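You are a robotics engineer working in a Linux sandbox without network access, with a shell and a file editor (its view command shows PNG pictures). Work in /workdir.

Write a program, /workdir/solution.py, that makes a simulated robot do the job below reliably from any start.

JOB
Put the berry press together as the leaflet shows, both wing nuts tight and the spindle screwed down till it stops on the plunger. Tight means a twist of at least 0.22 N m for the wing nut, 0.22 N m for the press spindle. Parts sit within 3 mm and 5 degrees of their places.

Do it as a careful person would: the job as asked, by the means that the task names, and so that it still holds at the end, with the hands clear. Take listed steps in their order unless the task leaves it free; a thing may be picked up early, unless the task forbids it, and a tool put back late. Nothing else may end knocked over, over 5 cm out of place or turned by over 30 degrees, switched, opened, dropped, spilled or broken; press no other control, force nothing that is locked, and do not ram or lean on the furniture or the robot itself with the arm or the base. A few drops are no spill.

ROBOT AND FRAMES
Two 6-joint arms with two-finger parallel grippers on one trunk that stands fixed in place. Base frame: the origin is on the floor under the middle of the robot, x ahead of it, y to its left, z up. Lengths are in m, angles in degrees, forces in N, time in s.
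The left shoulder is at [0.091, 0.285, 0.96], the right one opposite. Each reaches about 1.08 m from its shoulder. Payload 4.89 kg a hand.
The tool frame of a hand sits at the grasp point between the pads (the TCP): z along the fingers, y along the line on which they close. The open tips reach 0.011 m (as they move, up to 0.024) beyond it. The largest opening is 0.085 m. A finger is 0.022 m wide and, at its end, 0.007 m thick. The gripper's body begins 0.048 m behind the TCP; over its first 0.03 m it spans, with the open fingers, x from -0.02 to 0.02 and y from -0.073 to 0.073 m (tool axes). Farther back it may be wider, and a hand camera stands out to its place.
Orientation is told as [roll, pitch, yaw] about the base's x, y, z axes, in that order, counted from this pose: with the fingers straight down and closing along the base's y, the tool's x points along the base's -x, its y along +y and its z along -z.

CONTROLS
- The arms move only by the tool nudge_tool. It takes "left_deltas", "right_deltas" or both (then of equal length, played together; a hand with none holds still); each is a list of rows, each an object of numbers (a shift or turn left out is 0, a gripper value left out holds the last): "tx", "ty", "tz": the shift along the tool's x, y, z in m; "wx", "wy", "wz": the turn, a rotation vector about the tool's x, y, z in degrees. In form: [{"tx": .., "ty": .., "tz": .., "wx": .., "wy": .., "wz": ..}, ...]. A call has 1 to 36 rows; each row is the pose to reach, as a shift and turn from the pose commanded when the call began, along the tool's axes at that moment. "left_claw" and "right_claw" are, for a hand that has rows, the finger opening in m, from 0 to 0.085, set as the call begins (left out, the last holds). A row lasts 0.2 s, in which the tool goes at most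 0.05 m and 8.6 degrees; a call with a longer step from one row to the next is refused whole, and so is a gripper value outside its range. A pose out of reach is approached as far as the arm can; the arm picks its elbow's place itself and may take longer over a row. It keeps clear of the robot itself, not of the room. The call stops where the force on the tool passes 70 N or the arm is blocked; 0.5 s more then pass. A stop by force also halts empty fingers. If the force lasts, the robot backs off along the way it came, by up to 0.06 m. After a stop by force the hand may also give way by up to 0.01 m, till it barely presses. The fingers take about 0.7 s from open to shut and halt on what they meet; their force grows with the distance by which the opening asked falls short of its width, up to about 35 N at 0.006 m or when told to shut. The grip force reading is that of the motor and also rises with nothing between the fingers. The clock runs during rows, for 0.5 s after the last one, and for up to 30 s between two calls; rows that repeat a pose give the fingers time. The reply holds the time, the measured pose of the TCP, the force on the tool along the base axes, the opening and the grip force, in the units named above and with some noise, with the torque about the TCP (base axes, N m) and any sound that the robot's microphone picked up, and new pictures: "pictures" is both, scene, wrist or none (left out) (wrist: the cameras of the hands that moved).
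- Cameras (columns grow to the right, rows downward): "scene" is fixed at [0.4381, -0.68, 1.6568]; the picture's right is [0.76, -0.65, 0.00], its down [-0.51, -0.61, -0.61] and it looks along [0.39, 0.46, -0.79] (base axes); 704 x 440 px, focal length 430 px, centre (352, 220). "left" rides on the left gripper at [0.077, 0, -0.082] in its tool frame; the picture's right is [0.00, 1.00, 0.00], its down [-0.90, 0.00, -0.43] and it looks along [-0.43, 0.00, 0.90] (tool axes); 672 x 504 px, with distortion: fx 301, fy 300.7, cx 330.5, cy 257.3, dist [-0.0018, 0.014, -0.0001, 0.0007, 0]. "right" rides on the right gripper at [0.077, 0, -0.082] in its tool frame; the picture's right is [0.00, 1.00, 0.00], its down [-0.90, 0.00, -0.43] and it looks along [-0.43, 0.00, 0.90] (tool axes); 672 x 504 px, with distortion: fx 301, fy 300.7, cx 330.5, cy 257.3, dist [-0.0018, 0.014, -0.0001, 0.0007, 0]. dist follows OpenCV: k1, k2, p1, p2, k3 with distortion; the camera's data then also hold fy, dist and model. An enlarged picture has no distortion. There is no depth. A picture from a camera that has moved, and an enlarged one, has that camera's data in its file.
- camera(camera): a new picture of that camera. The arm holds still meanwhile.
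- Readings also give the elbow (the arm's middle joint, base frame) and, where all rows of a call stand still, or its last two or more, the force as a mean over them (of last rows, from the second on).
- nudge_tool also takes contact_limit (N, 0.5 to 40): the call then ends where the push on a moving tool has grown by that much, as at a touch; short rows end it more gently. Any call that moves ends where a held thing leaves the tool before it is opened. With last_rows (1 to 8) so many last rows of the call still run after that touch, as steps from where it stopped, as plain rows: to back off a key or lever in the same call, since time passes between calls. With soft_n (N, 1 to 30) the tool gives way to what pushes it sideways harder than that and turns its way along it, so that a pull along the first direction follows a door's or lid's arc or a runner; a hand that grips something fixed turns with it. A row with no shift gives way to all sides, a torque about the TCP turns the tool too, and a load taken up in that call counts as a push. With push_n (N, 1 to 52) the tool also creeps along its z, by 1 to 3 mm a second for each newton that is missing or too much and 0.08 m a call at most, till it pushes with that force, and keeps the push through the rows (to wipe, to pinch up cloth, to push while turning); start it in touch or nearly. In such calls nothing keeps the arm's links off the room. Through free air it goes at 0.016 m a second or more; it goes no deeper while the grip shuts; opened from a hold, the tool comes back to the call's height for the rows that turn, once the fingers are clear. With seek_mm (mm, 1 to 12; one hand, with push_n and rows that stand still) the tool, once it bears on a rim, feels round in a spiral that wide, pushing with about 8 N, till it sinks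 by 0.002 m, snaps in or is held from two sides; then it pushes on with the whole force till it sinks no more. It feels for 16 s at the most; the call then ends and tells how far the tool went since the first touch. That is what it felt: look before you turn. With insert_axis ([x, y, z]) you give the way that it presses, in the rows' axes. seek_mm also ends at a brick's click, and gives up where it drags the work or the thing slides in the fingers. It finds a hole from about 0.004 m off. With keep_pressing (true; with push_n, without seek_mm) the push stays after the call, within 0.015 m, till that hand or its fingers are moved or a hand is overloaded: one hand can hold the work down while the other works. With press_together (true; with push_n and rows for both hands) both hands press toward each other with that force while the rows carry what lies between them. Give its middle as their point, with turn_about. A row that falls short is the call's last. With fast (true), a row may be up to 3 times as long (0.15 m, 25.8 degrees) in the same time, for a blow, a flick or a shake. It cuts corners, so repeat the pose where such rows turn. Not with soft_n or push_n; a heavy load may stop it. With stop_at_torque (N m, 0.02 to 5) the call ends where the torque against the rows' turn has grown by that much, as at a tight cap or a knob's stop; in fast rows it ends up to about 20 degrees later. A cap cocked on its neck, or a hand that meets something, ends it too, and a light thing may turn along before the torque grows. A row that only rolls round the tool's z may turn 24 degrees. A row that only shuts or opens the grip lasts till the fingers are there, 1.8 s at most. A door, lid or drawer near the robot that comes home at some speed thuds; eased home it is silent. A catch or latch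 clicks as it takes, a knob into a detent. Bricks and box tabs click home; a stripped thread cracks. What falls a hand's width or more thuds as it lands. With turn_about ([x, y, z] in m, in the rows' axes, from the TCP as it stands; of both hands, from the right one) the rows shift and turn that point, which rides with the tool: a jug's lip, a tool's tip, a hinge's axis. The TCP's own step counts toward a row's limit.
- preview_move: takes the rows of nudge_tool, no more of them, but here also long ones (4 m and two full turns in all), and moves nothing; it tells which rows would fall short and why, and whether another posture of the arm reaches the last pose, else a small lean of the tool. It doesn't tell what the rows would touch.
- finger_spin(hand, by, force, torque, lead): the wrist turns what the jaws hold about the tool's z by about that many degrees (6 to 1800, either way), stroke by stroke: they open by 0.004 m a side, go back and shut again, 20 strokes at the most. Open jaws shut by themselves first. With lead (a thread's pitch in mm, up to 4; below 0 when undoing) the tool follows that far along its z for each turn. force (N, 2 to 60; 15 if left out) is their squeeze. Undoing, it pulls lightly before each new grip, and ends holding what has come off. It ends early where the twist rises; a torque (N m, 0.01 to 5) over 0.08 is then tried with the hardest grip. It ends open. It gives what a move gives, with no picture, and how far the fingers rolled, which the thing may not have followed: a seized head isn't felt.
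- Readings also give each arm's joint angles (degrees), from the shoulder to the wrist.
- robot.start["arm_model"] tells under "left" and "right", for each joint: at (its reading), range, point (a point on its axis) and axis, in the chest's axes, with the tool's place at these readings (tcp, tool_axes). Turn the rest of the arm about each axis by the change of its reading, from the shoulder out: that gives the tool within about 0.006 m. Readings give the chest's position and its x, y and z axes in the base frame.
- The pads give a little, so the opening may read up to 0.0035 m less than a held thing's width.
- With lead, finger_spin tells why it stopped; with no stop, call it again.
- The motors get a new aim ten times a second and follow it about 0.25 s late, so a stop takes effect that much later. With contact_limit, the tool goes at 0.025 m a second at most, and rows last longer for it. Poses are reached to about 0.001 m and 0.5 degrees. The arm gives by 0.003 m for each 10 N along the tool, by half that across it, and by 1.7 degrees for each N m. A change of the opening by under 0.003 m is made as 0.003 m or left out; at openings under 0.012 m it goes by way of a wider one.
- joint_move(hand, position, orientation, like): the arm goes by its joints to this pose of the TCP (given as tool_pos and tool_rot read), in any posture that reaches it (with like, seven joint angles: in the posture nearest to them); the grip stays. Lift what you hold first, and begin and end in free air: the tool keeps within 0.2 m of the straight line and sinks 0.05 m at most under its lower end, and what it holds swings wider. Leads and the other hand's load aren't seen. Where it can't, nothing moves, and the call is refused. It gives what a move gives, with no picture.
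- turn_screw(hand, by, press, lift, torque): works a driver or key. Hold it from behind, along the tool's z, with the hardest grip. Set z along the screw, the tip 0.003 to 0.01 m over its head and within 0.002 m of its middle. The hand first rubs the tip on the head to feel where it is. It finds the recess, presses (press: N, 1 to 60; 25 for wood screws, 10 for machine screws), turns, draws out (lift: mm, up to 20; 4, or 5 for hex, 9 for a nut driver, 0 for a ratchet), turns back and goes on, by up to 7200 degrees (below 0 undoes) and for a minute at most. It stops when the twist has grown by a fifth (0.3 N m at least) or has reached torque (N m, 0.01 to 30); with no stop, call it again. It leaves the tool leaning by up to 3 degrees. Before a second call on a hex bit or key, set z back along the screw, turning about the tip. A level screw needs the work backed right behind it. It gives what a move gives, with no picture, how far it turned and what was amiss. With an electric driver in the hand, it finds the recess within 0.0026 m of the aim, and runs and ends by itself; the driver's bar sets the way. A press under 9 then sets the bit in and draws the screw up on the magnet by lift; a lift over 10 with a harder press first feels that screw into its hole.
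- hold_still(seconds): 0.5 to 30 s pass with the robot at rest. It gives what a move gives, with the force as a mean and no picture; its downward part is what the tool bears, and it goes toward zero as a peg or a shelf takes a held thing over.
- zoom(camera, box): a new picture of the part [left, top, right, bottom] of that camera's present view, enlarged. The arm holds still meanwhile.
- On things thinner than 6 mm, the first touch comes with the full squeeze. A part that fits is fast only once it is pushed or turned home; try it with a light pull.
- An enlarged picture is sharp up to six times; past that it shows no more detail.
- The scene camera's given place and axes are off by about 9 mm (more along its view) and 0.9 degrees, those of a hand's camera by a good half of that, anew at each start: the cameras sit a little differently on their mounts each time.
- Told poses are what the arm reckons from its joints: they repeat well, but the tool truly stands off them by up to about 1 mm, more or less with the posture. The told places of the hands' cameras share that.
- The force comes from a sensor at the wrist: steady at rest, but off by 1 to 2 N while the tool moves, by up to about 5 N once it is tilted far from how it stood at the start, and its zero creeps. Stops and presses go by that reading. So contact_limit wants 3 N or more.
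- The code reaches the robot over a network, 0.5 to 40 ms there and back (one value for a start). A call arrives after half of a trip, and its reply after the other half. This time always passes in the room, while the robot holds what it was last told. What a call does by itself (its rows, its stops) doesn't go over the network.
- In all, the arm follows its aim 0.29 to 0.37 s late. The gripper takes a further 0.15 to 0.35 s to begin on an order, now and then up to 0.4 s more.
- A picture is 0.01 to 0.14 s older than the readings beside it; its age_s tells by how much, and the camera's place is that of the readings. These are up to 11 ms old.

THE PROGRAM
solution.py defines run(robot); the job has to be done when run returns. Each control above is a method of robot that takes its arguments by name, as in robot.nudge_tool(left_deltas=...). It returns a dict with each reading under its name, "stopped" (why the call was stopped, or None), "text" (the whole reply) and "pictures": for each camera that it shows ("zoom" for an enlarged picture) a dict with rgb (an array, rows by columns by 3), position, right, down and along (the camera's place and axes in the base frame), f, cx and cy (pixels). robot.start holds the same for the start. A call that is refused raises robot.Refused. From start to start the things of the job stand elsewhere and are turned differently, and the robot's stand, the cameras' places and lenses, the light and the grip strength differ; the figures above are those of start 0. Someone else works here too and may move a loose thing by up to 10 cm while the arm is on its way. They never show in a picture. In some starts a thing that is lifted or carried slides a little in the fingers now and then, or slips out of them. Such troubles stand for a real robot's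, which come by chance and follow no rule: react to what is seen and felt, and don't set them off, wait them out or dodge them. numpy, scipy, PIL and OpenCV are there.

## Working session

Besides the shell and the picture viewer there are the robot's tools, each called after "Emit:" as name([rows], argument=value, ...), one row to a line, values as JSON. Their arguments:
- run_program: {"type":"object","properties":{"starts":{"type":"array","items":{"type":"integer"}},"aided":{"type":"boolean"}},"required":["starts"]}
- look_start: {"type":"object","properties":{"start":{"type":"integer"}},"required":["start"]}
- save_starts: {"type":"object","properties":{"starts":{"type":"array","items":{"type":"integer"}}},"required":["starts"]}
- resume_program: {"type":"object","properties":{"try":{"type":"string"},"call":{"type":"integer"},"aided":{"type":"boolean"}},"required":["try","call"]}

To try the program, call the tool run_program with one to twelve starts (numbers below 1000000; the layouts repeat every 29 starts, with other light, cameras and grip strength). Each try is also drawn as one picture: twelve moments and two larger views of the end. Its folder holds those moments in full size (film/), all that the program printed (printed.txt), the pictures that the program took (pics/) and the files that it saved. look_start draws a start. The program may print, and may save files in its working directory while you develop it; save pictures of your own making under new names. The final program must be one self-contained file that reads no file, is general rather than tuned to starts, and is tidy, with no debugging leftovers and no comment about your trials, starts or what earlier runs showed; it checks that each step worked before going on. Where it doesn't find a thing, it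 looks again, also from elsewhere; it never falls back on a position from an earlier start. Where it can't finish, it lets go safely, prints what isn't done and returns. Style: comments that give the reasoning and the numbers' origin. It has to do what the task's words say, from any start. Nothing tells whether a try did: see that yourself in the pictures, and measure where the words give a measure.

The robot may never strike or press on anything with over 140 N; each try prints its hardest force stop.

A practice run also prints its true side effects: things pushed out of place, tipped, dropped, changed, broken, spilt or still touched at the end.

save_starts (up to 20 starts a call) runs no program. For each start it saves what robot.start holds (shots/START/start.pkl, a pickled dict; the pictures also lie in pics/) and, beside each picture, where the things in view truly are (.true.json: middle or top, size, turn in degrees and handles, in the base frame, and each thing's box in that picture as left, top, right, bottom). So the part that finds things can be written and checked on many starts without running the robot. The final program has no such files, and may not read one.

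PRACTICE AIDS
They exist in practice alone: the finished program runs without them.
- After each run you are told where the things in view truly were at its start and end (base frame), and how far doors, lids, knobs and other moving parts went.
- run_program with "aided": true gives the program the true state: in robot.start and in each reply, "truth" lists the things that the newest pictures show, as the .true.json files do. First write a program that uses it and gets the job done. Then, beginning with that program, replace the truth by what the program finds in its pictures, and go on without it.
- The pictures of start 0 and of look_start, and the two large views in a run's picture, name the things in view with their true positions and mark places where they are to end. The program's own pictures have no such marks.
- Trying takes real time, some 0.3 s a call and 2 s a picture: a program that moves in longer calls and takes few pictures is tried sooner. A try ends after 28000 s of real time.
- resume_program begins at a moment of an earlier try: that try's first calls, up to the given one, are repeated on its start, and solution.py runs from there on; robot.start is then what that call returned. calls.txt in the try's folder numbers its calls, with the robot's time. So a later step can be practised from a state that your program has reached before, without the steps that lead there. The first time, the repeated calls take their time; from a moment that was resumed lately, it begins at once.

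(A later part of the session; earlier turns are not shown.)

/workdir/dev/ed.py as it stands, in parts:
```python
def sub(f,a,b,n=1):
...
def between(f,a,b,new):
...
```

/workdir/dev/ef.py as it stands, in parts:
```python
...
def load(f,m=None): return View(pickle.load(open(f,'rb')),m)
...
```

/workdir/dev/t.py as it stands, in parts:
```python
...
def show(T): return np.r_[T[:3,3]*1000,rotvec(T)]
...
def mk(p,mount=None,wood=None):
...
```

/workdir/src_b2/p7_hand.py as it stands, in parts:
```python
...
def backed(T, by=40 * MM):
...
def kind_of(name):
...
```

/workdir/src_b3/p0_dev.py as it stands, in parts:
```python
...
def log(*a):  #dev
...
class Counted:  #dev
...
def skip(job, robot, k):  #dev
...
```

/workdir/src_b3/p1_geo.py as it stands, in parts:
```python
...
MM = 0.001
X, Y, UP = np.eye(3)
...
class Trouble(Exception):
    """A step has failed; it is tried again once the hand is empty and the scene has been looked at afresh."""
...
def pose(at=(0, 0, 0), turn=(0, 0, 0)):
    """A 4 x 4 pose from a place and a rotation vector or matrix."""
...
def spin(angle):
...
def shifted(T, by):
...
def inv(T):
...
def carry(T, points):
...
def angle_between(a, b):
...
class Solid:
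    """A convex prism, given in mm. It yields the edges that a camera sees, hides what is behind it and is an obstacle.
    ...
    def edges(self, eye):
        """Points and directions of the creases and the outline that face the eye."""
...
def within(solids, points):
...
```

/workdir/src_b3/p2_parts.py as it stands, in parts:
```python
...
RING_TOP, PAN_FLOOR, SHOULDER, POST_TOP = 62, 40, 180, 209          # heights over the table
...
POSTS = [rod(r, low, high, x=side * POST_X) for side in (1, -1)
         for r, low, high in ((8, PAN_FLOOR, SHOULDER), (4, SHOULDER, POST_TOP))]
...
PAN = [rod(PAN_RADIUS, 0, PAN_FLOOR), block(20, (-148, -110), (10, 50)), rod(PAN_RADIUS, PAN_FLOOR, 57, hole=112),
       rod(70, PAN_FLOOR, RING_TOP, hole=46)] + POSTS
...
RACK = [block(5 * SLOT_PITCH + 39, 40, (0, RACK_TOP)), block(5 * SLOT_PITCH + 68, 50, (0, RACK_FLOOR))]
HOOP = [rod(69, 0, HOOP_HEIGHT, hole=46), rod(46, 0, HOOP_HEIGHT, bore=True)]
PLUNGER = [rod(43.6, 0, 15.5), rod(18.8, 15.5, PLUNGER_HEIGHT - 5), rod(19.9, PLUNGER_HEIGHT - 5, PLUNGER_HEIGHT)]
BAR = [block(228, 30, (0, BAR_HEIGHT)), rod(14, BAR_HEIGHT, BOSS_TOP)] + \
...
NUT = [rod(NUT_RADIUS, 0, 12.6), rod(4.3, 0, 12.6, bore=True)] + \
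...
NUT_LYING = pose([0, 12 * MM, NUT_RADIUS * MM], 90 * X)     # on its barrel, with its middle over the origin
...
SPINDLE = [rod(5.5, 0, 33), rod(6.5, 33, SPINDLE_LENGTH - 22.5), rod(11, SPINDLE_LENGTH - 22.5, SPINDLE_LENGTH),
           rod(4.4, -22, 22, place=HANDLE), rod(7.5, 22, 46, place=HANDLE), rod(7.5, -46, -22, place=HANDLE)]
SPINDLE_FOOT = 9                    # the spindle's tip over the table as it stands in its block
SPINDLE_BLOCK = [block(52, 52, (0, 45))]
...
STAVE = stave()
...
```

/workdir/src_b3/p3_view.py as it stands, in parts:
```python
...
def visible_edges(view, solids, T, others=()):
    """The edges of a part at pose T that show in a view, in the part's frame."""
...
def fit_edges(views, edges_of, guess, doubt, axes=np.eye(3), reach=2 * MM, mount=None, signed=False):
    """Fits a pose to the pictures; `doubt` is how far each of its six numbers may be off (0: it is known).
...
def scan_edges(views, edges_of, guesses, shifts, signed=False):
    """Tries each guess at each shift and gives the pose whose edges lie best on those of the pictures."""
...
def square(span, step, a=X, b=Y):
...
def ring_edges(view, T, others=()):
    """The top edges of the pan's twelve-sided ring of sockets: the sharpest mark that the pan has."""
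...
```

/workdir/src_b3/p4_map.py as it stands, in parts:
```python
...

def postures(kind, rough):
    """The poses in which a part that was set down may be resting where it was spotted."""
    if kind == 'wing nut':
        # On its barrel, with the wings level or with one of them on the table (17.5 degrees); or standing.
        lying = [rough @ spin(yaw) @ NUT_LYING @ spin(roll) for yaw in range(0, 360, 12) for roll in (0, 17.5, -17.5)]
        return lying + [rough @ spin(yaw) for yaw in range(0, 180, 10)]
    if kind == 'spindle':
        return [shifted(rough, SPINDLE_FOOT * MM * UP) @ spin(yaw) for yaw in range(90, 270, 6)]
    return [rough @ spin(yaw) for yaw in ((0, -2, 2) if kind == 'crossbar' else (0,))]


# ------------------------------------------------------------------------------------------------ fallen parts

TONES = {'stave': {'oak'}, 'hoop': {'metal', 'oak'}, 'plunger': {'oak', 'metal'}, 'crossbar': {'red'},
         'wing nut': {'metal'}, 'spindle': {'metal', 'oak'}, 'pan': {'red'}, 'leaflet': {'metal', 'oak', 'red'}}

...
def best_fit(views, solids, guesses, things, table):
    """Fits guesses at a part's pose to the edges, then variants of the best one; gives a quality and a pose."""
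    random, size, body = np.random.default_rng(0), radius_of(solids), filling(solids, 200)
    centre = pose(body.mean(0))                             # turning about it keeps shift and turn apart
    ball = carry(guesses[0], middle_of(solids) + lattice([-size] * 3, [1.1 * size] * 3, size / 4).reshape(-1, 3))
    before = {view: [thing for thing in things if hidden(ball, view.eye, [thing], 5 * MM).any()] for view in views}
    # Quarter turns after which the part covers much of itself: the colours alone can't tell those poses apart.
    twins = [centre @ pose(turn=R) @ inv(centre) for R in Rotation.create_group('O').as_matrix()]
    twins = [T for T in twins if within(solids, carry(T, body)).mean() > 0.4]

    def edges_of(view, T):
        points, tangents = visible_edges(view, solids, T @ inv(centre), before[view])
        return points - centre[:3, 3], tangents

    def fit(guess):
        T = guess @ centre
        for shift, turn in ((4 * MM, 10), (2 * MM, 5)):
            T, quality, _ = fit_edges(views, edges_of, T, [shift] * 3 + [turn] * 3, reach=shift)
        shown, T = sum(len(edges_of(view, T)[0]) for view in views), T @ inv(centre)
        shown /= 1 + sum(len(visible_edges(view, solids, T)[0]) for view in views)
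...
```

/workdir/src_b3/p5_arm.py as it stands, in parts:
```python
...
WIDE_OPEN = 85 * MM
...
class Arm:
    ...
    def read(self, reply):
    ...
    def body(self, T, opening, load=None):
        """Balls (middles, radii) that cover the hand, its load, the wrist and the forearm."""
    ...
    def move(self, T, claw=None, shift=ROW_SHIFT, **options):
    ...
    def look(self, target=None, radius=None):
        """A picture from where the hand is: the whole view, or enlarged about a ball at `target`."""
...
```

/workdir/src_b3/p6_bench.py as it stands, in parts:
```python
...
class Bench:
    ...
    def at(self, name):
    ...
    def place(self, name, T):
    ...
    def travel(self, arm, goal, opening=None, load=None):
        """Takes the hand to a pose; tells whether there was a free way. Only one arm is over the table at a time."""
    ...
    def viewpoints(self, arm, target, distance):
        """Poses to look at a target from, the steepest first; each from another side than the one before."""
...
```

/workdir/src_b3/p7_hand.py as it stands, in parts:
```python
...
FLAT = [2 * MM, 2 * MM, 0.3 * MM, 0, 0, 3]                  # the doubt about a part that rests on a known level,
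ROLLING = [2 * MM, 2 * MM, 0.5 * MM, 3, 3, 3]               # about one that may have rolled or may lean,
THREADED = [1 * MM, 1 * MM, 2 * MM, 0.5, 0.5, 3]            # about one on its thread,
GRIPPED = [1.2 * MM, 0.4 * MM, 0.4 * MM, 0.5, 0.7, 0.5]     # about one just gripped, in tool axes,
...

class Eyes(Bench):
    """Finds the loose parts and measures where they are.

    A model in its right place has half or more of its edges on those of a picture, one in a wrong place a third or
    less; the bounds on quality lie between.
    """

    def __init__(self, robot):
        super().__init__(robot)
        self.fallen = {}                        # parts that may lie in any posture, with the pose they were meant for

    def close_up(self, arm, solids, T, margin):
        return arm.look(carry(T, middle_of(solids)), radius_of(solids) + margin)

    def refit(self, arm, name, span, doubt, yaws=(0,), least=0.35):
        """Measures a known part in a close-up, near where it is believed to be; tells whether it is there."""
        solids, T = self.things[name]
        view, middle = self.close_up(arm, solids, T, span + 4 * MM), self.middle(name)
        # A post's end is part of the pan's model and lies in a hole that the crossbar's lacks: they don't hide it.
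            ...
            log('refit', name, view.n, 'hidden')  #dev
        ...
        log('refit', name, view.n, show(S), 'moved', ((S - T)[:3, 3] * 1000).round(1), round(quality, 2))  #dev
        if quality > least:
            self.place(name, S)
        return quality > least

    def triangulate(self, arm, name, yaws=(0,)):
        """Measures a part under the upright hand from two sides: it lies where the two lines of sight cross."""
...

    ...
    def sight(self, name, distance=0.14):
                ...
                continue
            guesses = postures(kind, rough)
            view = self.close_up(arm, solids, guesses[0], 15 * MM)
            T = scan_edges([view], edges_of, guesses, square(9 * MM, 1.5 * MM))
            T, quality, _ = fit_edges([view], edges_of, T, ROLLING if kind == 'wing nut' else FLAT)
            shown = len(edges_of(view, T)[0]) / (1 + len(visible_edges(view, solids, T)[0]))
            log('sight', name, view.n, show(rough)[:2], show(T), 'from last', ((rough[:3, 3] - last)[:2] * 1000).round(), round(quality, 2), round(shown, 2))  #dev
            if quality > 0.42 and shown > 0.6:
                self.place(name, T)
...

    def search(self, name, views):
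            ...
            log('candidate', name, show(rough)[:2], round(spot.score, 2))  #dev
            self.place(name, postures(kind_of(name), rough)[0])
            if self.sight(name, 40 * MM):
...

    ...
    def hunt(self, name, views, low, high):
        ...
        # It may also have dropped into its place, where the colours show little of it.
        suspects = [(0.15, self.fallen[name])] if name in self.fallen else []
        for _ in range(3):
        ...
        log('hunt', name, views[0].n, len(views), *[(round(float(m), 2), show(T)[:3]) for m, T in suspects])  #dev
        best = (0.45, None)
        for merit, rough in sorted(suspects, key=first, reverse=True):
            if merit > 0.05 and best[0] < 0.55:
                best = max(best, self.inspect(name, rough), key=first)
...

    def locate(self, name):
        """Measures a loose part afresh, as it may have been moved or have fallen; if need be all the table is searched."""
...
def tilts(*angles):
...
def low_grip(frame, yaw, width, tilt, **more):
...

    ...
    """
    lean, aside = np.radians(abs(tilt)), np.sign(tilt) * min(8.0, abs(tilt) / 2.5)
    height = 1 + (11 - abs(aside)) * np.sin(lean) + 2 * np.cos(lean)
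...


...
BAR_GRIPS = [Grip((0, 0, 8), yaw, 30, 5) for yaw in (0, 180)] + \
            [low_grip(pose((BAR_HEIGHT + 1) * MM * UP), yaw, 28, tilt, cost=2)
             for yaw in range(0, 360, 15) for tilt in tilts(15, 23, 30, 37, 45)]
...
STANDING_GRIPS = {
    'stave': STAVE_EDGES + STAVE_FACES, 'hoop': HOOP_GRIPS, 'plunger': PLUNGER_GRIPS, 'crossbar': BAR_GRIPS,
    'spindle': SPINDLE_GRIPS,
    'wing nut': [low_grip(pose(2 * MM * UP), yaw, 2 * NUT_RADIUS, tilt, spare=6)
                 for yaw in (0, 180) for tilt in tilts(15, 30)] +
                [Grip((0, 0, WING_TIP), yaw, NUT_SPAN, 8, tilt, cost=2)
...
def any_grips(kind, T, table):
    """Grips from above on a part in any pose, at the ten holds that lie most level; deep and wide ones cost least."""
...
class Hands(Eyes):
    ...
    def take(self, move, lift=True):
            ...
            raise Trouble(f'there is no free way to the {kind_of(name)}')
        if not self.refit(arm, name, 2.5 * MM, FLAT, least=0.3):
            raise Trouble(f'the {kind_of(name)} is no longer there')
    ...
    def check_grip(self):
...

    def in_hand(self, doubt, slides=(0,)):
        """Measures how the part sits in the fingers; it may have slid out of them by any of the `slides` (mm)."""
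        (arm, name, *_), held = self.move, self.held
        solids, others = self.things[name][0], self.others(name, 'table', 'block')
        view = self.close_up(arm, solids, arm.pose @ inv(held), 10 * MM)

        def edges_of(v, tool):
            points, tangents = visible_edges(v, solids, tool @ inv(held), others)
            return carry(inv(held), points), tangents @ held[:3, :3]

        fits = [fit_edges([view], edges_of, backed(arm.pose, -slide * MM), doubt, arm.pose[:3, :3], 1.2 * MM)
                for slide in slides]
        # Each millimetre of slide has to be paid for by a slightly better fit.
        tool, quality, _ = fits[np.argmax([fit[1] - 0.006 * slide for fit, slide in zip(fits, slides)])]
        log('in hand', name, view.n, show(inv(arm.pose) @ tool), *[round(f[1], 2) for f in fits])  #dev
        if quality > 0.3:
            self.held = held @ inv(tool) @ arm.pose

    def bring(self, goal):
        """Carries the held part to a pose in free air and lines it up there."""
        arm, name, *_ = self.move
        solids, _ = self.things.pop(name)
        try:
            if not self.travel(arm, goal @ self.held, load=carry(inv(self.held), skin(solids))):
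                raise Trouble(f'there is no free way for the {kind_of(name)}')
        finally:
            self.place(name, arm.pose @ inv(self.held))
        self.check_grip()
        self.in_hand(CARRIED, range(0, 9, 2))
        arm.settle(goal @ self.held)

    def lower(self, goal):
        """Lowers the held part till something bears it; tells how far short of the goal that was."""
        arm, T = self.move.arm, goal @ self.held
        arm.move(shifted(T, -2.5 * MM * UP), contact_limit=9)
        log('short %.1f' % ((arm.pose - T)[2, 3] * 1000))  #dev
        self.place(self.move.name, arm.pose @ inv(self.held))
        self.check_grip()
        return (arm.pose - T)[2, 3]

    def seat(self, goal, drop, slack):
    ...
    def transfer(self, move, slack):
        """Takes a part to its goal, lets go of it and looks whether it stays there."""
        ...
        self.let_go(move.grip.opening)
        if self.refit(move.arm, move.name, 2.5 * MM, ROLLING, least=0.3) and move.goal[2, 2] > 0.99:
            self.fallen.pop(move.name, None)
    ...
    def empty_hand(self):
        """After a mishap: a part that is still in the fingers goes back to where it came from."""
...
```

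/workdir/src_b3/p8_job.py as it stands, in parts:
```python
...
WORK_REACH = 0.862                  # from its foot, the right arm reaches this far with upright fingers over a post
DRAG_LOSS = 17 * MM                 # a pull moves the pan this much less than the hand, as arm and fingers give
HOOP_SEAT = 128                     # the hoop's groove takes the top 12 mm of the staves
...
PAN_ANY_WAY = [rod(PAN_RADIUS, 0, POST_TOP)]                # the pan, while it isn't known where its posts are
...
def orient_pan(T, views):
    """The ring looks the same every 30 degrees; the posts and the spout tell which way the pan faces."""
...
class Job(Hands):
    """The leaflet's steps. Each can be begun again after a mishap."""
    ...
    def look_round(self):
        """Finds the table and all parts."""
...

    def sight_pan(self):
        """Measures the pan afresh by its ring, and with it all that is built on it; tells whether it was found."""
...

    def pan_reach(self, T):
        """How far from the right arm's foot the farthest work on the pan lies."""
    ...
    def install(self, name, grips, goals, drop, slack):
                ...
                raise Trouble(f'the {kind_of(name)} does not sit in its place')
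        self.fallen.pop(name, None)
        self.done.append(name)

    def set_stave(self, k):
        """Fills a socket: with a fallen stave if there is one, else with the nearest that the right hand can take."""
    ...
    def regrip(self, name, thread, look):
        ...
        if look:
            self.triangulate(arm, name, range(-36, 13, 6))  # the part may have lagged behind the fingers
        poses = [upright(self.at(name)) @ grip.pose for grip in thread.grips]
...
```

View /workdir/v/a.png

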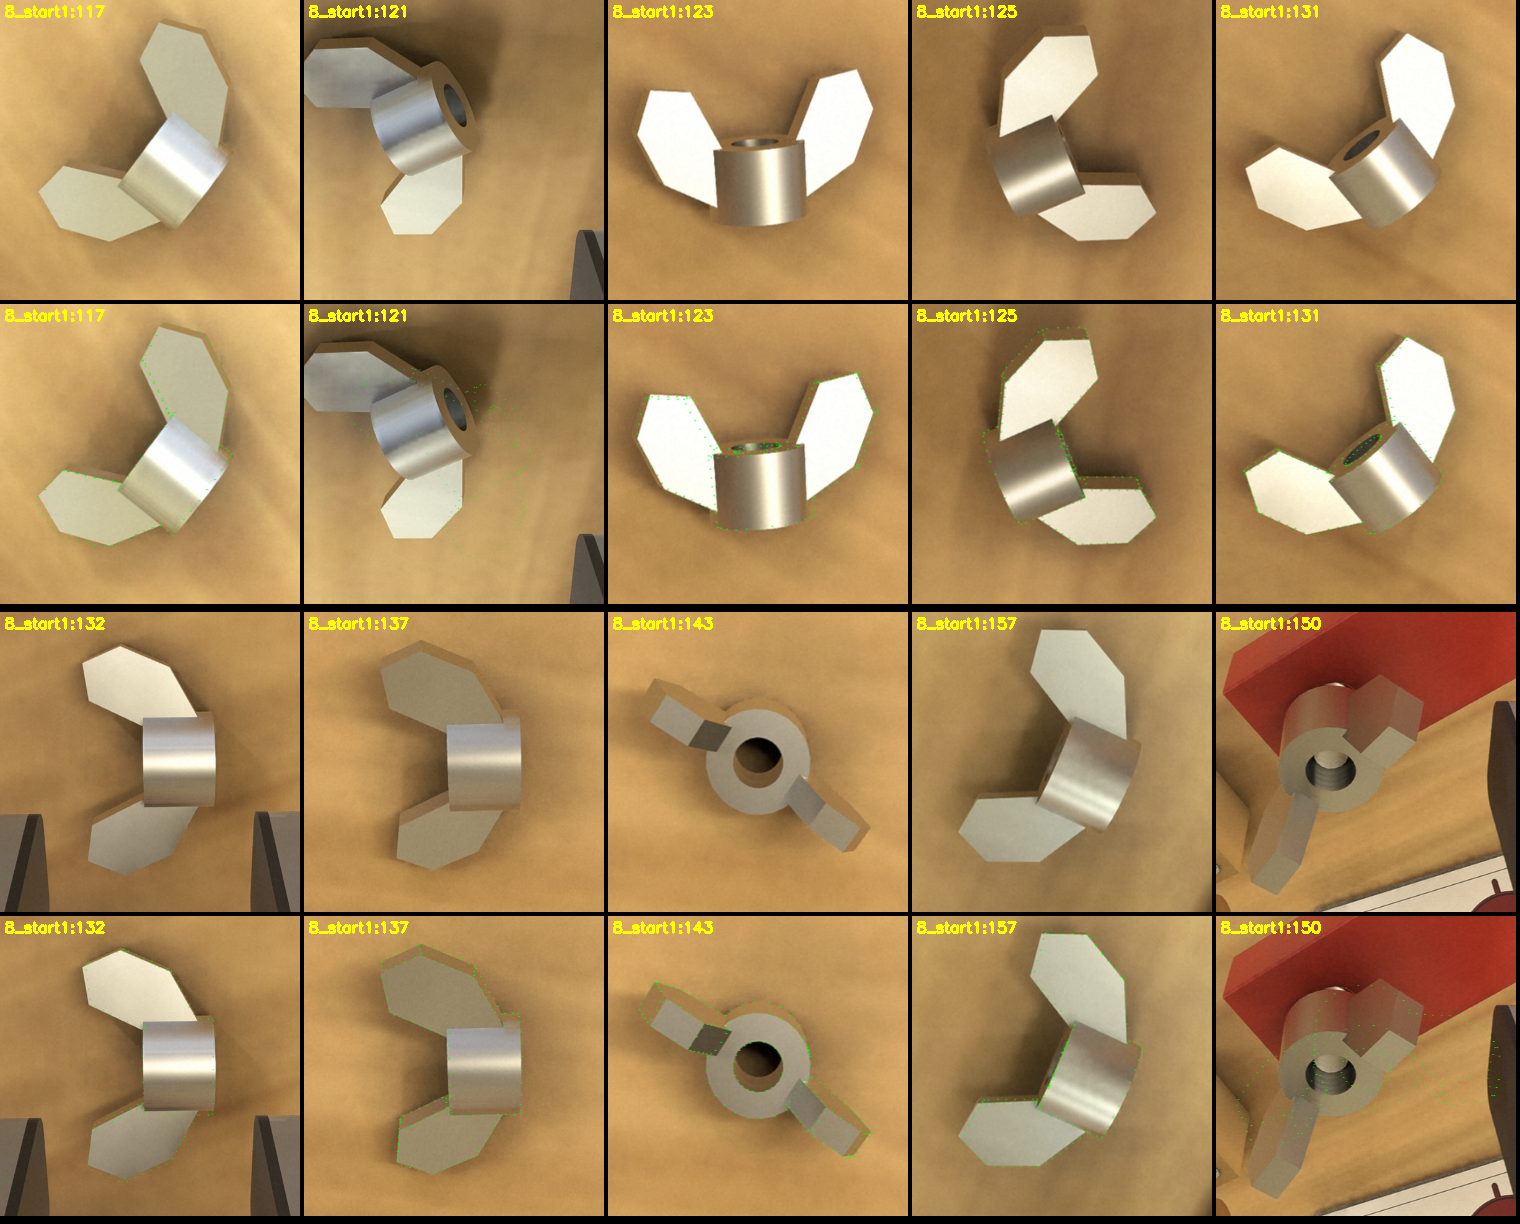

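```bash
cd /workdir; cat > /tmp/e1.py <<'E'
exec(open('/workdir/dev/ed.py').read())
# ---- postures in groups
between_a='def postures(kind, rough):'
s=open('src/p4_map.py').read()
i,j=s.index('\n\n\n\ndef postures'),s.index('# ------------------------------------------------------------------------------------------------ fallen parts')
s=s[:i]+'''

def postures(kind, rough):
    """The ways in which a part that was set down may be resting where it was spotted, each at all its turns."""
    if kind == 'wing nut':
        # It stands, or lies on its barrel with the wings level, with one of them on the table, or with both.
        rests = [NUT_LYING @ spin(roll) for roll in (0, 17.5, -17.5)] + [pose([0, 10 * MM, 14.2 * MM], 120.8 * X)]
        return [[rough @ spin(yaw) for yaw in range(0, 180, 10)]] + \\
               [[rough @ spin(yaw) @ T for yaw in range(0, 360, 12)] for T in rests]
    if kind == 'spindle':
        return [[shifted(rough, SPINDLE_FOOT * MM * UP) @ spin(yaw) for yaw in range(90, 270, 6)]]
    return [[rough @ spin(yaw) for yaw in ((0, -2, 2) if kind == 'crossbar' else (0,))]]


'''+s[j:]
open('src/p4_map.py','w').write(s)
sub('p4','''    twins = [T for T in twins if within(solids, carry(T, body)).mean() > 0.4]
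''','''    twins = [T for T in twins if within(solids, carry(T, body)).mean() > 0.4]
    # And a long part that is shifted along its length still matches most of its edges.
    twins += [pose(s * size * np.eye(3)[body.var(0).argmax()]) for s in np.linspace(-0.35, 0.35, 12)]
''')
sub('p7','''class Eyes(Bench):
    """Finds the loose parts and measures where they are.

    A model in its right place has half or more of its edges on those of a picture, one in a wrong place a third or
    less; the bounds on quality lie between.
    """
''','''def sure(name):
    """The share of its edges that a model must match to count as found.

    In the right place it matches over 0.6 of them, in a wrong one under 0.4; bright metal mirrors the table and
    loses some more.
    """
    return {'wing nut': 0.35, 'spindle': 0.45}.get(kind_of(name), 0.52)


class Eyes(Bench):
    """Finds the loose parts and measures where they are."""
''')
sub('p7',"yaws=(0,), least=0.35):","yaws=(0,)):")
sub('p7','''        if quality > least:
            self.place(name, S)
        return quality > least''','''        if quality > sure(name):
            self.place(name, S)
        return quality > sure(name)''')
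sub('p7','''            guesses = postures(kind, rough)
            view = self.close_up(arm, solids, guesses[0], 15 * MM)
            T = scan_edges([view], edges_of, guesses, square(9 * MM, 1.5 * MM))
            T, quality, _ = fit_edges([view], edges_of, T, ROLLING if kind == 'wing nut' else FLAT)
''','''            rests, doubt = postures(kind, rough), ROLLING if kind == 'wing nut' else FLAT
            view = self.close_up(arm, solids, rests[0][0], 15 * MM)
            guesses = [scan_edges([view], edges_of, turns, square(9 * MM, 1.5 * MM)) for turns in rests]
            T, quality, _ = max((fit_edges([view], edges_of, T, doubt) for T in guesses), key=itemgetter(1))
''')
sub('p7',"if quality > 0.42 and shown > 0.6:","if quality > max(sure(name), 0.42) and shown > 0.6:")
sub('p7',"postures(kind_of(name), rough)[0])","postures(kind_of(name), rough)[0][0])")
sub('p7',"suspects = [(0.15, self.fallen[name])]","suspects = [(0.35, self.fallen[name])]")
sub('p7','''        best = (0.45, None)
''','''        best = (sure(name), None)
''')
sub('p7',"if merit > 0.05 and best[0] < 0.55:","if merit > 0.05 and best[0] < sure(name) + 0.1:")
sub('p7',"yaw, 28, tilt, cost=2)","yaw, 28, tilt, cost=10)")
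sub('p7',"min(8.0, abs(tilt) / 2.5)","min(6.0, abs(tilt) / 4)")
sub('p7',"if not self.refit(arm, name, 2.5 * MM, FLAT, least=0.3):","if not self.refit(arm, name, 2.5 * MM, SIGHTED if grip.feels else FLAT):")
sub('p7',"2.5 * MM, ROLLING, least=0.3)","2.5 * MM, ROLLING)")
sub('p7','''THREADED = [''','''SIGHTED = [0.7 * MM, 0.7 * MM, 0.7 * MM, 2, 2, 2]           # about one just measured from above,
THREADED = [''')
s=open('src/p7_hand.py').read()
i,j=s.index('    def in_hand(self'),s.index('    def bring(self')
s=s[:i]+'''    def in_hand(self, doubt, slides=(0,)):
        """Measures how the part sits in the fingers; it may have slid out of them by any of the `slides` (mm)."""
        (arm, name, *_), held = self.move, self.held
        solids, others = self.things[name][0], self.others(name, 'table', 'block')
        view = self.close_up(arm, solids, arm.pose @ inv(held), 10 * MM)

        def edges_of(v, tool):
            points, tangents = visible_edges(v, solids, tool @ inv(held), others)
            return carry(inv(held), points), tangents @ held[:3, :3]

        def fit(guess, price):
            """The less likely a guess is, the better it has to fit."""
            tool, quality, _ = fit_edges([view], edges_of, guess, doubt, arm.pose[:3, :3], 1.2 * MM)
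            return quality - price, tool

        if len(edges_of(view, arm.pose)[0]) < 40:           # it is hidden from here, so there is nothing to learn
            log('in hand hidden', name, view.n)  #dev
            return
        quality, tool = max((fit(backed(arm.pose, -slide * MM), 0.006 * slide) for slide in slides), key=first)
        log('in hand', name, view.n, show(inv(arm.pose) @ tool), round(quality, 2))  #dev
        # What flat pads leave free: sliding along them, swinging about their line, and rolling if the hold is round.
        jogs = [T for s in tilts(3, 6, 10)[1:]
                for T in (pose(s * MM * X), pose(s * MM * UP), pose(turn=s * Y), inv(held) @ spin(s) @ held)]
        for _ in range(3):
            if quality < sure(name) + 0.15:
                quality, tool = max([(quality, tool)] + [fit(tool @ T, 0.08) for T in jogs], key=first)
                log('   wider', show(inv(arm.pose) @ tool), round(quality, 2))  #dev
        if quality > sure(name) - 0.1:
            self.held = held @ inv(tool) @ arm.pose
        elif kind_of(name) != 'wing nut':                   # the fingers leave too little of a nut in view to be sure
            raise Trouble(f'the {kind_of(name)} has shifted in the fingers')

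'''+s[j:]
open('src/p7_hand.py','w').write(s)
sub('p7','''        arm, T = self.move.arm, goal @ self.held
        arm.move(shifted(T, -2.5 * MM * UP), contact_limit=9)
        log('short %.1f' % ((arm.pose - T)[2, 3] * 1000))  #dev
        self.place(self.move.name, arm.pose @ inv(self.held))
        self.check_grip()
        return (arm.pose - T)[2, 3]
''','''        (arm, name, *_), T = self.move, goal @ self.held
        # The arm gives by 3 mm for 10 N, so a part that is borne keeps the hand short of an aim below the goal.
        for depth in (2.5 * MM, 5 * MM, 8 * MM):
            borne = not arm.move(shifted(T, -depth * UP), contact_limit=9) or (arm.pose - T)[2, 3] > MM - depth
            if borne:
                break
        log('short %.1f' % ((arm.pose - T)[2, 3] * 1000))  #dev
        self.place(name, arm.pose @ inv(self.held))
        self.check_grip()
        if not borne:
            raise Trouble(f'nothing bears the {kind_of(name)}')
        return (arm.pose - T)[2, 3]
''')
# ---- job
sub('p8',"DRAG_LOSS = 17 * MM ","DRAG_LOSS = 10 * MM ")
s=open('src/p8_job.py').read()
i,j=s.index('    def sight_pan(self'),s.index('    def pan_reach(self')
s=s[:i]+'''    def pan_edges(self, view, T):
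        """The marks that the pan is measured by: its ring, or once the hoop hides that, its posts and what it bears."""
        built = {name: (self.things[name][0], inv(self.at('pan')) @ self.at(name)) for name in self.done}
        built.update({'posts': (POSTS, np.eye(4))} if built else {})
        hiding = lambda name: [(solids, T @ S) for other, (solids, S) in built.items() if other != name]
        if 'hoop' not in built:
            return ring_edges(view, T, hiding(None))
        marks = [(S, *visible_edges(view, solids, T @ S, hiding(name) + [(PAN[:4], T)]))
                 for name, (solids, S) in built.items() if name in ('posts', 'hoop', 'crossbar')]
        return np.vstack([carry(S, p) for S, p, _ in marks]), np.vstack([t @ S[:3, :3].T for S, _, t in marks])

    def sight_pan(self):
        """Measures the pan afresh, and with it all that is built on it; tells whether it was found."""
        arm, old, views, signed = self.right, self.at('pan'), [], 'hoop' not in self.done
        target = old[:3, 3] + (RING_TOP if signed else HOOP_SEAT) * MM * UP
        self.things['pan'] = (PAN_ANY_WAY, old)
        try:
            for S in self.viewpoints(arm, target, 0.26):
                if len(views) < 3 and self.travel(arm, S, WIDE_OPEN):
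                    views.append(arm.look(target, 0.15))
        finally:
            self.things['pan'] = (PAN, old)
        for span in (18 * MM, 105 * MM) if views else ():   # nudged by a hand, or moved by someone
            turns = [old @ spin(a) for a in range(-14, 16, 2)]
            T = scan_edges(views, self.pan_edges, turns, square(span, 1.5 * MM), signed)
            T, quality, _ = fit_edges(views, self.pan_edges, T, FLAT, signed=signed)
            log('pan', views[0].n, show(T), 'moved', ((T - old)[:3, 3] * 1000).round(1), round(quality, 2))  #dev
            if quality > sure('pan'):
                T = shifted(T, (self.table - T[2, 3]) * UP)
                self.place('pan', T if self.done else orient_pan(T, views))
                for name in self.done:
                    self.place(name, T @ inv(old) @ self.at(name))
                return True
        return False

'''+s[j:]
open('src/p8_job.py','w').write(s)
sub('p8','''        self.fallen.pop(name, None)
        self.done.append(name)

    def set_stave''','''        self.place(name, goals[0])                          # its seat tells better where it is than one picture
        self.fallen.pop(name, None)
        self.done.append(name)

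    def set_stave''')
sub('p8',"self.triangulate(arm, name, range(-36, 13, 6))  # the part may have lagged behind the fingers","self.triangulate(arm, name, range(-90, 90, 6))  # the part may have lagged, or spun when let go")
E
python /tmp/e1.py && python dev/build.py && cat > dev/pn.py <<'E'
# pn.py run:view:state ... : offline pan fit
exec(open('/workdir/dev/t.py').read())
models=dict(PAN=PAN,RACK=RACK,HOOP=HOOP,PLUNGER=PLUNGER,BAR=BAR,NUT=NUT,SPINDLE=SPINDLE,STAVE=STAVE,SPINDLE_BLOCK=SPINDLE_BLOCK)
def loadjob(run,k):
    st=pickle.load(open(f'/workdir/runs/{run}/state{k}.pkl','rb')); j=Job.__new__(Job); j.__dict__.update(st['job'])
    def mks(d): s=Solid.__new__(Solid); s.__dict__.update(d); return s
    j.things={n:(models[s] if isinstance(s,str) else [mks(d) for d in s],T) for n,(s,T) in st['things'].items()}
    return j
if sys.argv[0].endswith('pn.py'):
  PP={}
  for a in sys.argv[1:]:
    run,n,k=a.split(':'); n=int(n); P=PP.setdefault(run,None) or PP.__setitem__(run,views(run)) or PP[run]
    j=loadjob(run,k); V=[mk(P[n+i]) for i in range(3)]; old=j.at('pan'); t=time.time()
    for off,span in ((pose([.008,-.01,0],7*UP),18*MM),(pose([.06,.07,0]),18*MM)):
        T=scan_edges(V,j.pan_edges,[old@off@spin(a) for a in range(-14,16,2)],square(span,1.5*MM))
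        T,q,_=fit_edges(V,j.pan_edges,T,FLAT); print(a,show(old)[[0,1,2,5]],show(T)[[0,1,2,5]],round(q,2),'%.0fs'%(time.time()-t))
E
grep -n "^STEP 1[4-8]\|^pan [0-9]" runs/028_start{0,1,7}/log.txt | cut -c1-60 | awk '{print $1,$2}' | sed 's/runs.028_//;s/log.txt:[0-9]*://' | uniq | tr '\n' ';'
```

```text
2103 lines
start0/pan 39;start0/STEP 14;start0/STEP 15;start0/pan 136;start0/pan 155;start0/STEP 16;start0/pan 196;start0/STEP 17;start0/STEP 18;start0/pan 242;start0/pan 248;start0/pan 264;start0/pan 279;start0/pan 300;start0/pan 315;start0/pan 348;start1/pan 39;start1/STEP 14;start1/STEP 15;start1/STEP 16;start1/pan 127;start1/pan 151;start1/STEP 17;start1/pan 215;start1/STEP 18;start7/pan 41;start7/STEP 14;start7/STEP 15;start7/pan 116;start7/pan 141;start7/pan 169;start7/STEP 16;start7/pan 197;start7/pan 225;start7/pan 242;start7/pan 259;start7/pan 280;start7/pan 305;start7/pan 322;
```

```bash
cd /workdir; OMP_NUM_THREADS=1 python dev/pn.py 028_start0:136:15 028_start1:127:16 028_start1:215:17 028_start7:116:15 028_start7:169:15 028_start7:197:16 028_start7:225:16 028_start6:158:17
```

```text
028_start0:136:15 [ 760.11 -108.08  739.4  -112.46] [ 759.75 -107.91  740.31 -112.12] 0.83 1s
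028_start0:136:15 [ 760.11 -108.08  739.4  -112.46] [ 783.76 -196.15  739.21 -104.8 ] 0.29 2s
028_start1:127:16 [ 804.9  -176.82  739.97  -87.13] [ 805.85 -176.52  740.18  -86.81] 0.77 1s
028_start1:127:16 [ 804.9  -176.82  739.97  -87.13] [ 864.16 -215.07  739.92  -73.24] 0.39 3s
028_start1:215:17 [ 804.9  -176.82  739.97  -87.13] [ 805.76 -176.48  740.39  -86.74] 0.79 1s
028_start1:215:17 [ 804.9  -176.82  739.97  -87.13] [ 859.83 -242.21  739.88  -80.76] 0.39 3s
028_start7:116:15 [ 779.17 -196.79  739.52  -22.85] [ 779.32 -196.35  740.16  -22.73] 0.82 1s
028_start7:116:15 [ 779.17 -196.79  739.52  -22.85] [ 866.43 -168.71  739.6   -12.9 ] 0.27 2s
028_start7:169:15 [ 779.17 -196.79  739.52  -22.85] [ 779.44 -196.43  740.04  -22.6 ] 0.83 1s
028_start7:169:15 [ 779.17 -196.79  739.52  -22.85] [ 866.46 -168.87  739.59  -13.04] 0.27 2s
028_start7:197:16 [ 779.17 -196.79  739.52  -22.85] [ 779.26 -196.35  740.17  -22.85] 0.79 1s
028_start7:197:16 [ 779.17 -196.79  739.52  -22.85] [ 843.59 -160.04  739.7   -30.82] 0.28 3s
028_start7:225:16 [ 779.17 -196.79  739.52  -22.85] [ 779.35 -196.34  740.27  -22.9 ] 0.81 2s
028_start7:225:16 [ 779.17 -196.79  739.52  -22.85] [ 843.54 -162.86  739.38  -27.25] 0.27 3s
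028_start6:158:17 [ 773.01 -204.85  739.15 -177.76] [ 773.79 -204.55  739.59 -177.94] 0.68 2s
028_start6:158:17 [ 773.01 -204.85  739.15 -177.76] [ 706.94 -262.11  738.92 -163.8 ] 0.25 3s
```

```bash
cd /workdir; cat dev/build.py; cat > dev/x_nut.py <<'E'
def run(robot):
    robot = Counted(robot); job = Job(robot)
    skip(job, robot, 0); job.look_round(); skip(job, robot, 1)
    rng = np.random.default_rng(1); t0 = time.time(); tally = []
    for k in range(26):
        if time.time() - t0 > 1100: break
        name = 'wing nut %d' % (k // 13)
        try:
            job.locate(name); T = job.at(name)
            if T[2, 2] > .99:
                grips = [g for g in STANDING_GRIPS['wing nut'] if (NUT_LYING @ g.pose)[2, 2] < -0.2]
                job.ways = lambda n, s: [(grips + [g for g in any_grips('wing nut', s, job.table)], NUT_LYING)]
                moves = list(islice(job.moves(name, T), 30)); del job.ways
                kind = 'lay'
            else:
                moves = list(islice(job.moves(name, T), 30)); kind = 'raise' if moves and moves[0].grip.feels else 'any'
            move = moves[rng.integers(len(moves))]
            kind = 'raise' if move.grip.feels else kind
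            log('TRIAL', kind, 'tilt %.0f' % angle_between(T[:3, 2], UP), 'roll %.0f' % np.degrees(np.arcsin(T[2, 0])), 'tool', round(angle_between((T @ move.grip.pose)[:3, 2], -UP)))
            job.transfer(move, 14 * MM); tally.append(kind + '+')
        except (Trouble, ValueError) as e:
            log('MISHAP', e); tally.append(kind + '-'); job.empty_hand()
    print(tally)
E
python dev/build.py dev/x_nut.py
```

```text
# build.py [final] [extra.py ...] [run:step]
import sys,glob,re,base64,pickle
fs=sorted(glob.glob('/workdir/src/p[1-9]*.py'))
extra=[a for a in sys.argv[1:] if a.endswith('.py')]
if 'final' in sys.argv:
    s=''.join(l for f in fs for l in open(f) if not l.rstrip().endswith('#dev'))
else:
    s=open(fs[0]).read()+open('/workdir/src/p0_dev.py').read()+''.join(open(f).read() for f in fs[1:]+extra)
    for a in sys.argv[1:]:
        if ':' in a:
            r,k=a.split(':'); f=glob.glob(f'/workdir/runs/{r}*/state{k}.pkl')[0]; b=open(f,'rb').read()
            s=s.replace('STATE = None','STATE = %r'%base64.b64encode(b)); print('resume',f.split('/')[-2],'call',pickle.loads(b)['n'])
open('/workdir/solution.py','w').write(s.rstrip()+'\n'); compile(s,'solution.py','exec'); print(s.count('\n'),'lines')
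2126 lines
```

Emit:
run_program(starts=[1,2,9,12], aided=true)

```text
start 1: the program ran to its end; ended at 427 s after 226 calls; force stops 0; side effects: none; picture: runs/029_start1/film.png
truly, at the start (base frame, m): press pan middle [0.845, -0.159, 0.846], turned -84.0 degrees; oak stave middle [0.7, 0.25, 0.798], turned -90.0 degrees; oak stave middle [0.7, 0.212, 0.798], turned -90.0 degrees; oak stave middle [0.7, 0.174, 0.798], turned -90.0 degrees; oak stave middle [0.7, 0.136, 0.798], turned -90.0 degrees; oak stave middle [0.7, 0.098, 0.798], turned -90.0 degrees; oak stave middle [0.7, 0.06, 0.798], turned -90.0 degrees; oak stave middle [0.82, 0.25, 0.798], turned -90.0 degrees; oak stave middle [0.82, 0.212, 0.798], turned -90.0 degrees; oak stave middle [0.82, 0.174, 0.798], turned -90.0 degrees; oak stave middle [0.82, 0.136, 0.798], turned -90.0 degrees; oak stave middle [0.82, 0.098, 0.798], turned -90.0 degrees; oak stave middle [0.82, 0.06, 0.798], turned -90.0 degrees; wooden plunger middle [0.663, -0.548, 0.798], turned -54.0 degrees; top hoop middle [0.729, -0.395, 0.747], turned -85.0 degrees; crossbar middle [0.88, -0.61, 0.753], turned 32.0 degrees
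truly, at the end (base frame, m): press pan middle [0.845, -0.159, 0.846], turned -84.0 degrees; oak stave middle [0.7, 0.25, 0.798], turned -90.0 degrees; oak stave middle [0.7, 0.212, 0.798], turned -90.0 degrees; oak stave middle [0.7, 0.174, 0.798], turned -90.0 degrees; oak stave middle [0.7, 0.136, 0.798], turned -90.0 degrees; oak stave middle [0.7, 0.098, 0.798], turned -90.0 degrees; oak stave middle [0.7, 0.06, 0.798], turned -90.0 degrees; oak stave middle [0.82, 0.25, 0.798], turned -90.0 degrees; oak stave middle [0.82, 0.212, 0.798], turned -90.0 degrees; oak stave middle [0.82, 0.174, 0.798], turned -90.0 degrees; oak stave middle [0.82, 0.136, 0.798], turned -90.0 degrees; oak stave middle [0.82, 0.098, 0.798], turned -90.0 degrees; oak stave middle [0.82, 0.06, 0.798], turned -90.0 degrees; wooden plunger middle [0.663, -0.548, 0.798], turned -54.0 degrees; top hoop middle [0.729, -0.395, 0.747], turned -85.0 degrees; crossbar middle [0.88, -0.61, 0.753], turned 32.0 degrees
['any+', 'raise-', 'any+', 'raise-', 'raise+', 'lay-', 'lay-', 'lay-', 'lay-', 'lay-', 'lay-', 'lay-', 'lay-', 'any-', 'any-', 'any-', 'any-', 'any-', 'any-', 'any-', 'any-', 'any-', 'any-', 'any-', 'any-', 'any-']

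start 2: the program ran to its end; ended at 511 s after 244 calls; force stops 0; side effects: none; picture: runs/029_start2/film.png
truly, at the start (base frame, m): press pan middle [0.825, -0.2, 0.846], turned -90.0 degrees; oak stave middle [0.7, 0.2, 0.798], turned -90.0 degrees; oak stave middle [0.7, 0.162, 0.798], turned -90.0 degrees; oak stave middle [0.7, 0.124, 0.798], turned -90.0 degrees; oak stave middle [0.7, 0.086, 0.798], turned -90.0 degrees; oak stave middle [0.7, 0.048, 0.798], turned -90.0 degrees; oak stave middle [0.7, 0.01, 0.798], turned -90.0 degrees; oak stave middle [0.82, 0.2, 0.798], turned -90.0 degrees; oak stave middle [0.82, 0.162, 0.798], turned -90.0 degrees; oak stave middle [0.82, 0.124, 0.798], turned -90.0 degrees; oak stave middle [0.82, 0.086, 0.798], turned -90.0 degrees; oak stave middle [0.82, 0.048, 0.798], turned -90.0 degrees; oak stave middle [0.82, 0.01, 0.798], turned -90.0 degrees; wooden plunger middle [0.742, -0.595, 0.798], turned 172.0 degrees; top hoop middle [0.684, -0.429, 0.747], turned -127.0 degrees; crossbar middle [0.851, -0.582, 0.753], turned 85.0 degrees
truly, at the end (base frame, m): press pan middle [0.825, -0.2, 0.846], turned -90.0 degrees; oak stave middle [0.7, 0.2, 0.798], turned -90.0 degrees; oak stave middle [0.7, 0.162, 0.798], turned -90.0 degrees; oak stave middle [0.7, 0.124, 0.798], turned -90.0 degrees; oak stave middle [0.7, 0.086, 0.798], turned -90.0 degrees; oak stave middle [0.7, 0.048, 0.798], turned -90.0 degrees; oak stave middle [0.7, 0.01, 0.798], turned -90.0 degrees; oak stave middle [0.82, 0.2, 0.798], turned -90.0 degrees; oak stave middle [0.82, 0.162, 0.798], turned -90.0 degrees; oak stave middle [0.82, 0.124, 0.798], turned -90.0 degrees; oak stave middle [0.82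, 0.086, 0.798], turned -90.0 degrees; oak stave middle [0.82, 0.048, 0.798], turned -90.0 degrees; oak stave middle [0.82, 0.01, 0.798], turned -90.0 degrees; wooden plunger middle [0.742, -0.595, 0.798], turned 172.0 degrees; top hoop middle [0.684, -0.429, 0.747], turned -127.0 degrees; crossbar middle [0.851, -0.582, 0.753], turned 85.0 degrees
['any+', 'any+', 'raise+', 'lay-', 'lay-', 'lay-', 'lay-', 'lay-', 'lay-', 'lay-', 'lay-', 'lay-', 'lay-', 'raise+', 'raise+', 'lay-', 'lay-', 'lay-', 'lay-', 'lay-', 'lay-', 'lay-', 'lay-', 'lay-', 'lay-', 'lay-']

start 9: the program ran to its end; ended at 393 s after 221 calls; force stops 0; side effects: none; picture: runs/029_start9/film.png
truly, at the start (base frame, m): press pan middle [0.825, -0.1, 0.846], turned -90.0 degrees; oak stave middle [0.7, 0.3, 0.798], turned -90.0 degrees; oak stave middle [0.7, 0.262, 0.798], turned -90.0 degrees; oak stave middle [0.7, 0.224, 0.798], turned -90.0 degrees; oak stave middle [0.7, 0.186, 0.798], turned -90.0 degrees; oak stave middle [0.7, 0.148, 0.798], turned -90.0 degrees; oak stave middle [0.7, 0.11, 0.798], turned -90.0 degrees; oak stave middle [0.82, 0.3, 0.798], turned -90.0 degrees; oak stave middle [0.82, 0.262, 0.798], turned -90.0 degrees; oak stave middle [0.82, 0.224, 0.798], turned -90.0 degrees; oak stave middle [0.82, 0.186, 0.798], turned -90.0 degrees; oak stave middle [0.82, 0.148, 0.798], turned -90.0 degrees; oak stave middle [0.82, 0.11, 0.798], turned -90.0 degrees; wooden plunger middle [0.787, -0.616, 0.798], turned -117.0 degrees; top hoop middle [0.727, -0.416, 0.747], turned 140.0 degrees; crossbar middle [0.864, -0.393, 0.753], turned -86.0 degrees
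truly, at the end (base frame, m): press pan middle [0.825, -0.1, 0.846], turned -90.0 degrees; oak stave middle [0.7, 0.3, 0.798], turned -90.0 degrees; oak stave middle [0.7, 0.262, 0.798], turned -90.0 degrees; oak stave middle [0.7, 0.224, 0.798], turned -90.0 degrees; oak stave middle [0.7, 0.186, 0.798], turned -90.0 degrees; oak stave middle [0.7, 0.148, 0.798], turned -90.0 degrees; oak stave middle [0.7, 0.11, 0.798], turned -90.0 degrees; oak stave middle [0.82, 0.3, 0.798], turned -90.0 degrees; oak stave middle [0.82, 0.262, 0.798], turned -90.0 degrees; oak stave middle [0.82, 0.224, 0.798], turned -90.0 degrees; oak stave middle [0.82, 0.186, 0.798], turned -90.0 degrees; oak stave middle [0.82, 0.148, 0.798], turned -90.0 degrees; oak stave middle [0.82, 0.11, 0.798], turned -90.0 degrees; wooden plunger middle [0.787, -0.616, 0.798], turned -117.0 degrees; top hoop middle [0.727, -0.416, 0.747], turned 140.0 degrees; crossbar middle [0.864, -0.393, 0.753], turned -86.0 degrees
['any+', 'raise-', 'raise-', 'raise-', 'raise+', 'lay-', 'lay-', 'lay-', 'lay-', 'lay-', 'lay-', 'lay-', 'lay-', 'any-', 'any-', 'any-', 'any-', 'any-', 'any-', 'any-', 'any-', 'any-', 'any-', 'any-', 'any-', 'any-']

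start 12: the program ran to its end; ended at 436 s after 242 calls; force stops 0; side effects: none; picture: runs/029_start12/film.png
truly, at the start (base frame, m): press pan middle [0.875, -0.3, 0.846], turned -90.0 degrees; oak stave middle [0.75, 0.1, 0.798], turned -90.0 degrees; oak stave middle [0.75, 0.062, 0.798], turned -90.0 degrees; oak stave middle [0.75, 0.024, 0.798], turned -90.0 degrees; oak stave middle [0.75, -0.014, 0.798], turned -90.0 degrees; oak stave middle [0.75, -0.052, 0.798], turned -90.0 degrees; oak stave middle [0.75, -0.09, 0.798], turned -90.0 degrees; oak stave middle [0.87, 0.1, 0.798], turned -90.0 degrees; oak stave middle [0.87, 0.062, 0.798], turned -90.0 degrees; oak stave middle [0.87, 0.024, 0.798], turned -90.0 degrees; oak stave middle [0.87, -0.014, 0.798], turned -90.0 degrees; oak stave middle [0.87, -0.052, 0.798], turned -90.0 degrees; oak stave middle [0.87, -0.09, 0.798], turned -90.0 degrees; wooden plunger middle [0.758, -0.711, 0.798], turned 152.0 degrees; top hoop middle [0.813, -0.542, 0.747], turned -173.0 degrees; crossbar middle [0.924, -0.774, 0.753], turned -57.0 degrees
truly, at the end (base frame, m): press pan middle [0.875, -0.3, 0.846], turned -90.0 degrees; oak stave middle [0.75, 0.1, 0.798], turned -90.0 degrees; oak stave middle [0.75, 0.062, 0.798], turned -90.0 degrees; oak stave middle [0.75, 0.024, 0.798], turned -90.0 degrees; oak stave middle [0.75, -0.014, 0.798], turned -90.0 degrees; oak stave middle [0.75, -0.052, 0.798], turned -90.0 degrees; oak stave middle [0.75, -0.09, 0.798], turned -90.0 degrees; oak stave middle [0.87, 0.1, 0.798], turned -90.0 degrees; oak stave middle [0.87, 0.062, 0.798], turned -90.0 degrees; oak stave middle [0.87, 0.024, 0.798], turned -90.0 degrees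; oak stave middle [0.87, -0.014, 0.798], turned -90.0 degrees; oak stave middle [0.87, -0.052, 0.798], turned -90.0 degrees; oak stave middle [0.87, -0.09, 0.798], turned -90.0 degrees; top hoop middle [0.813, -0.542, 0.747], turned -173.0 degrees; crossbar middle [0.924, -0.774, 0.753], turned -57.0 degrees; wing nut middle [0.719, -0.41, 0.752], turned 63.0 degrees
['any+', 'raise+', 'lay-', 'lay-', 'lay-', 'lay-', 'lay-', 'lay-', 'lay-', 'lay-', 'lay-', 'lay-', 'lay-', 'raise+', 'any+', 'raise+', 'lay-', 'lay-', 'lay-', 'lay-', 'lay-', 'lay-', 'lay-', 'lay-', 'lay-', 'lay-']
```

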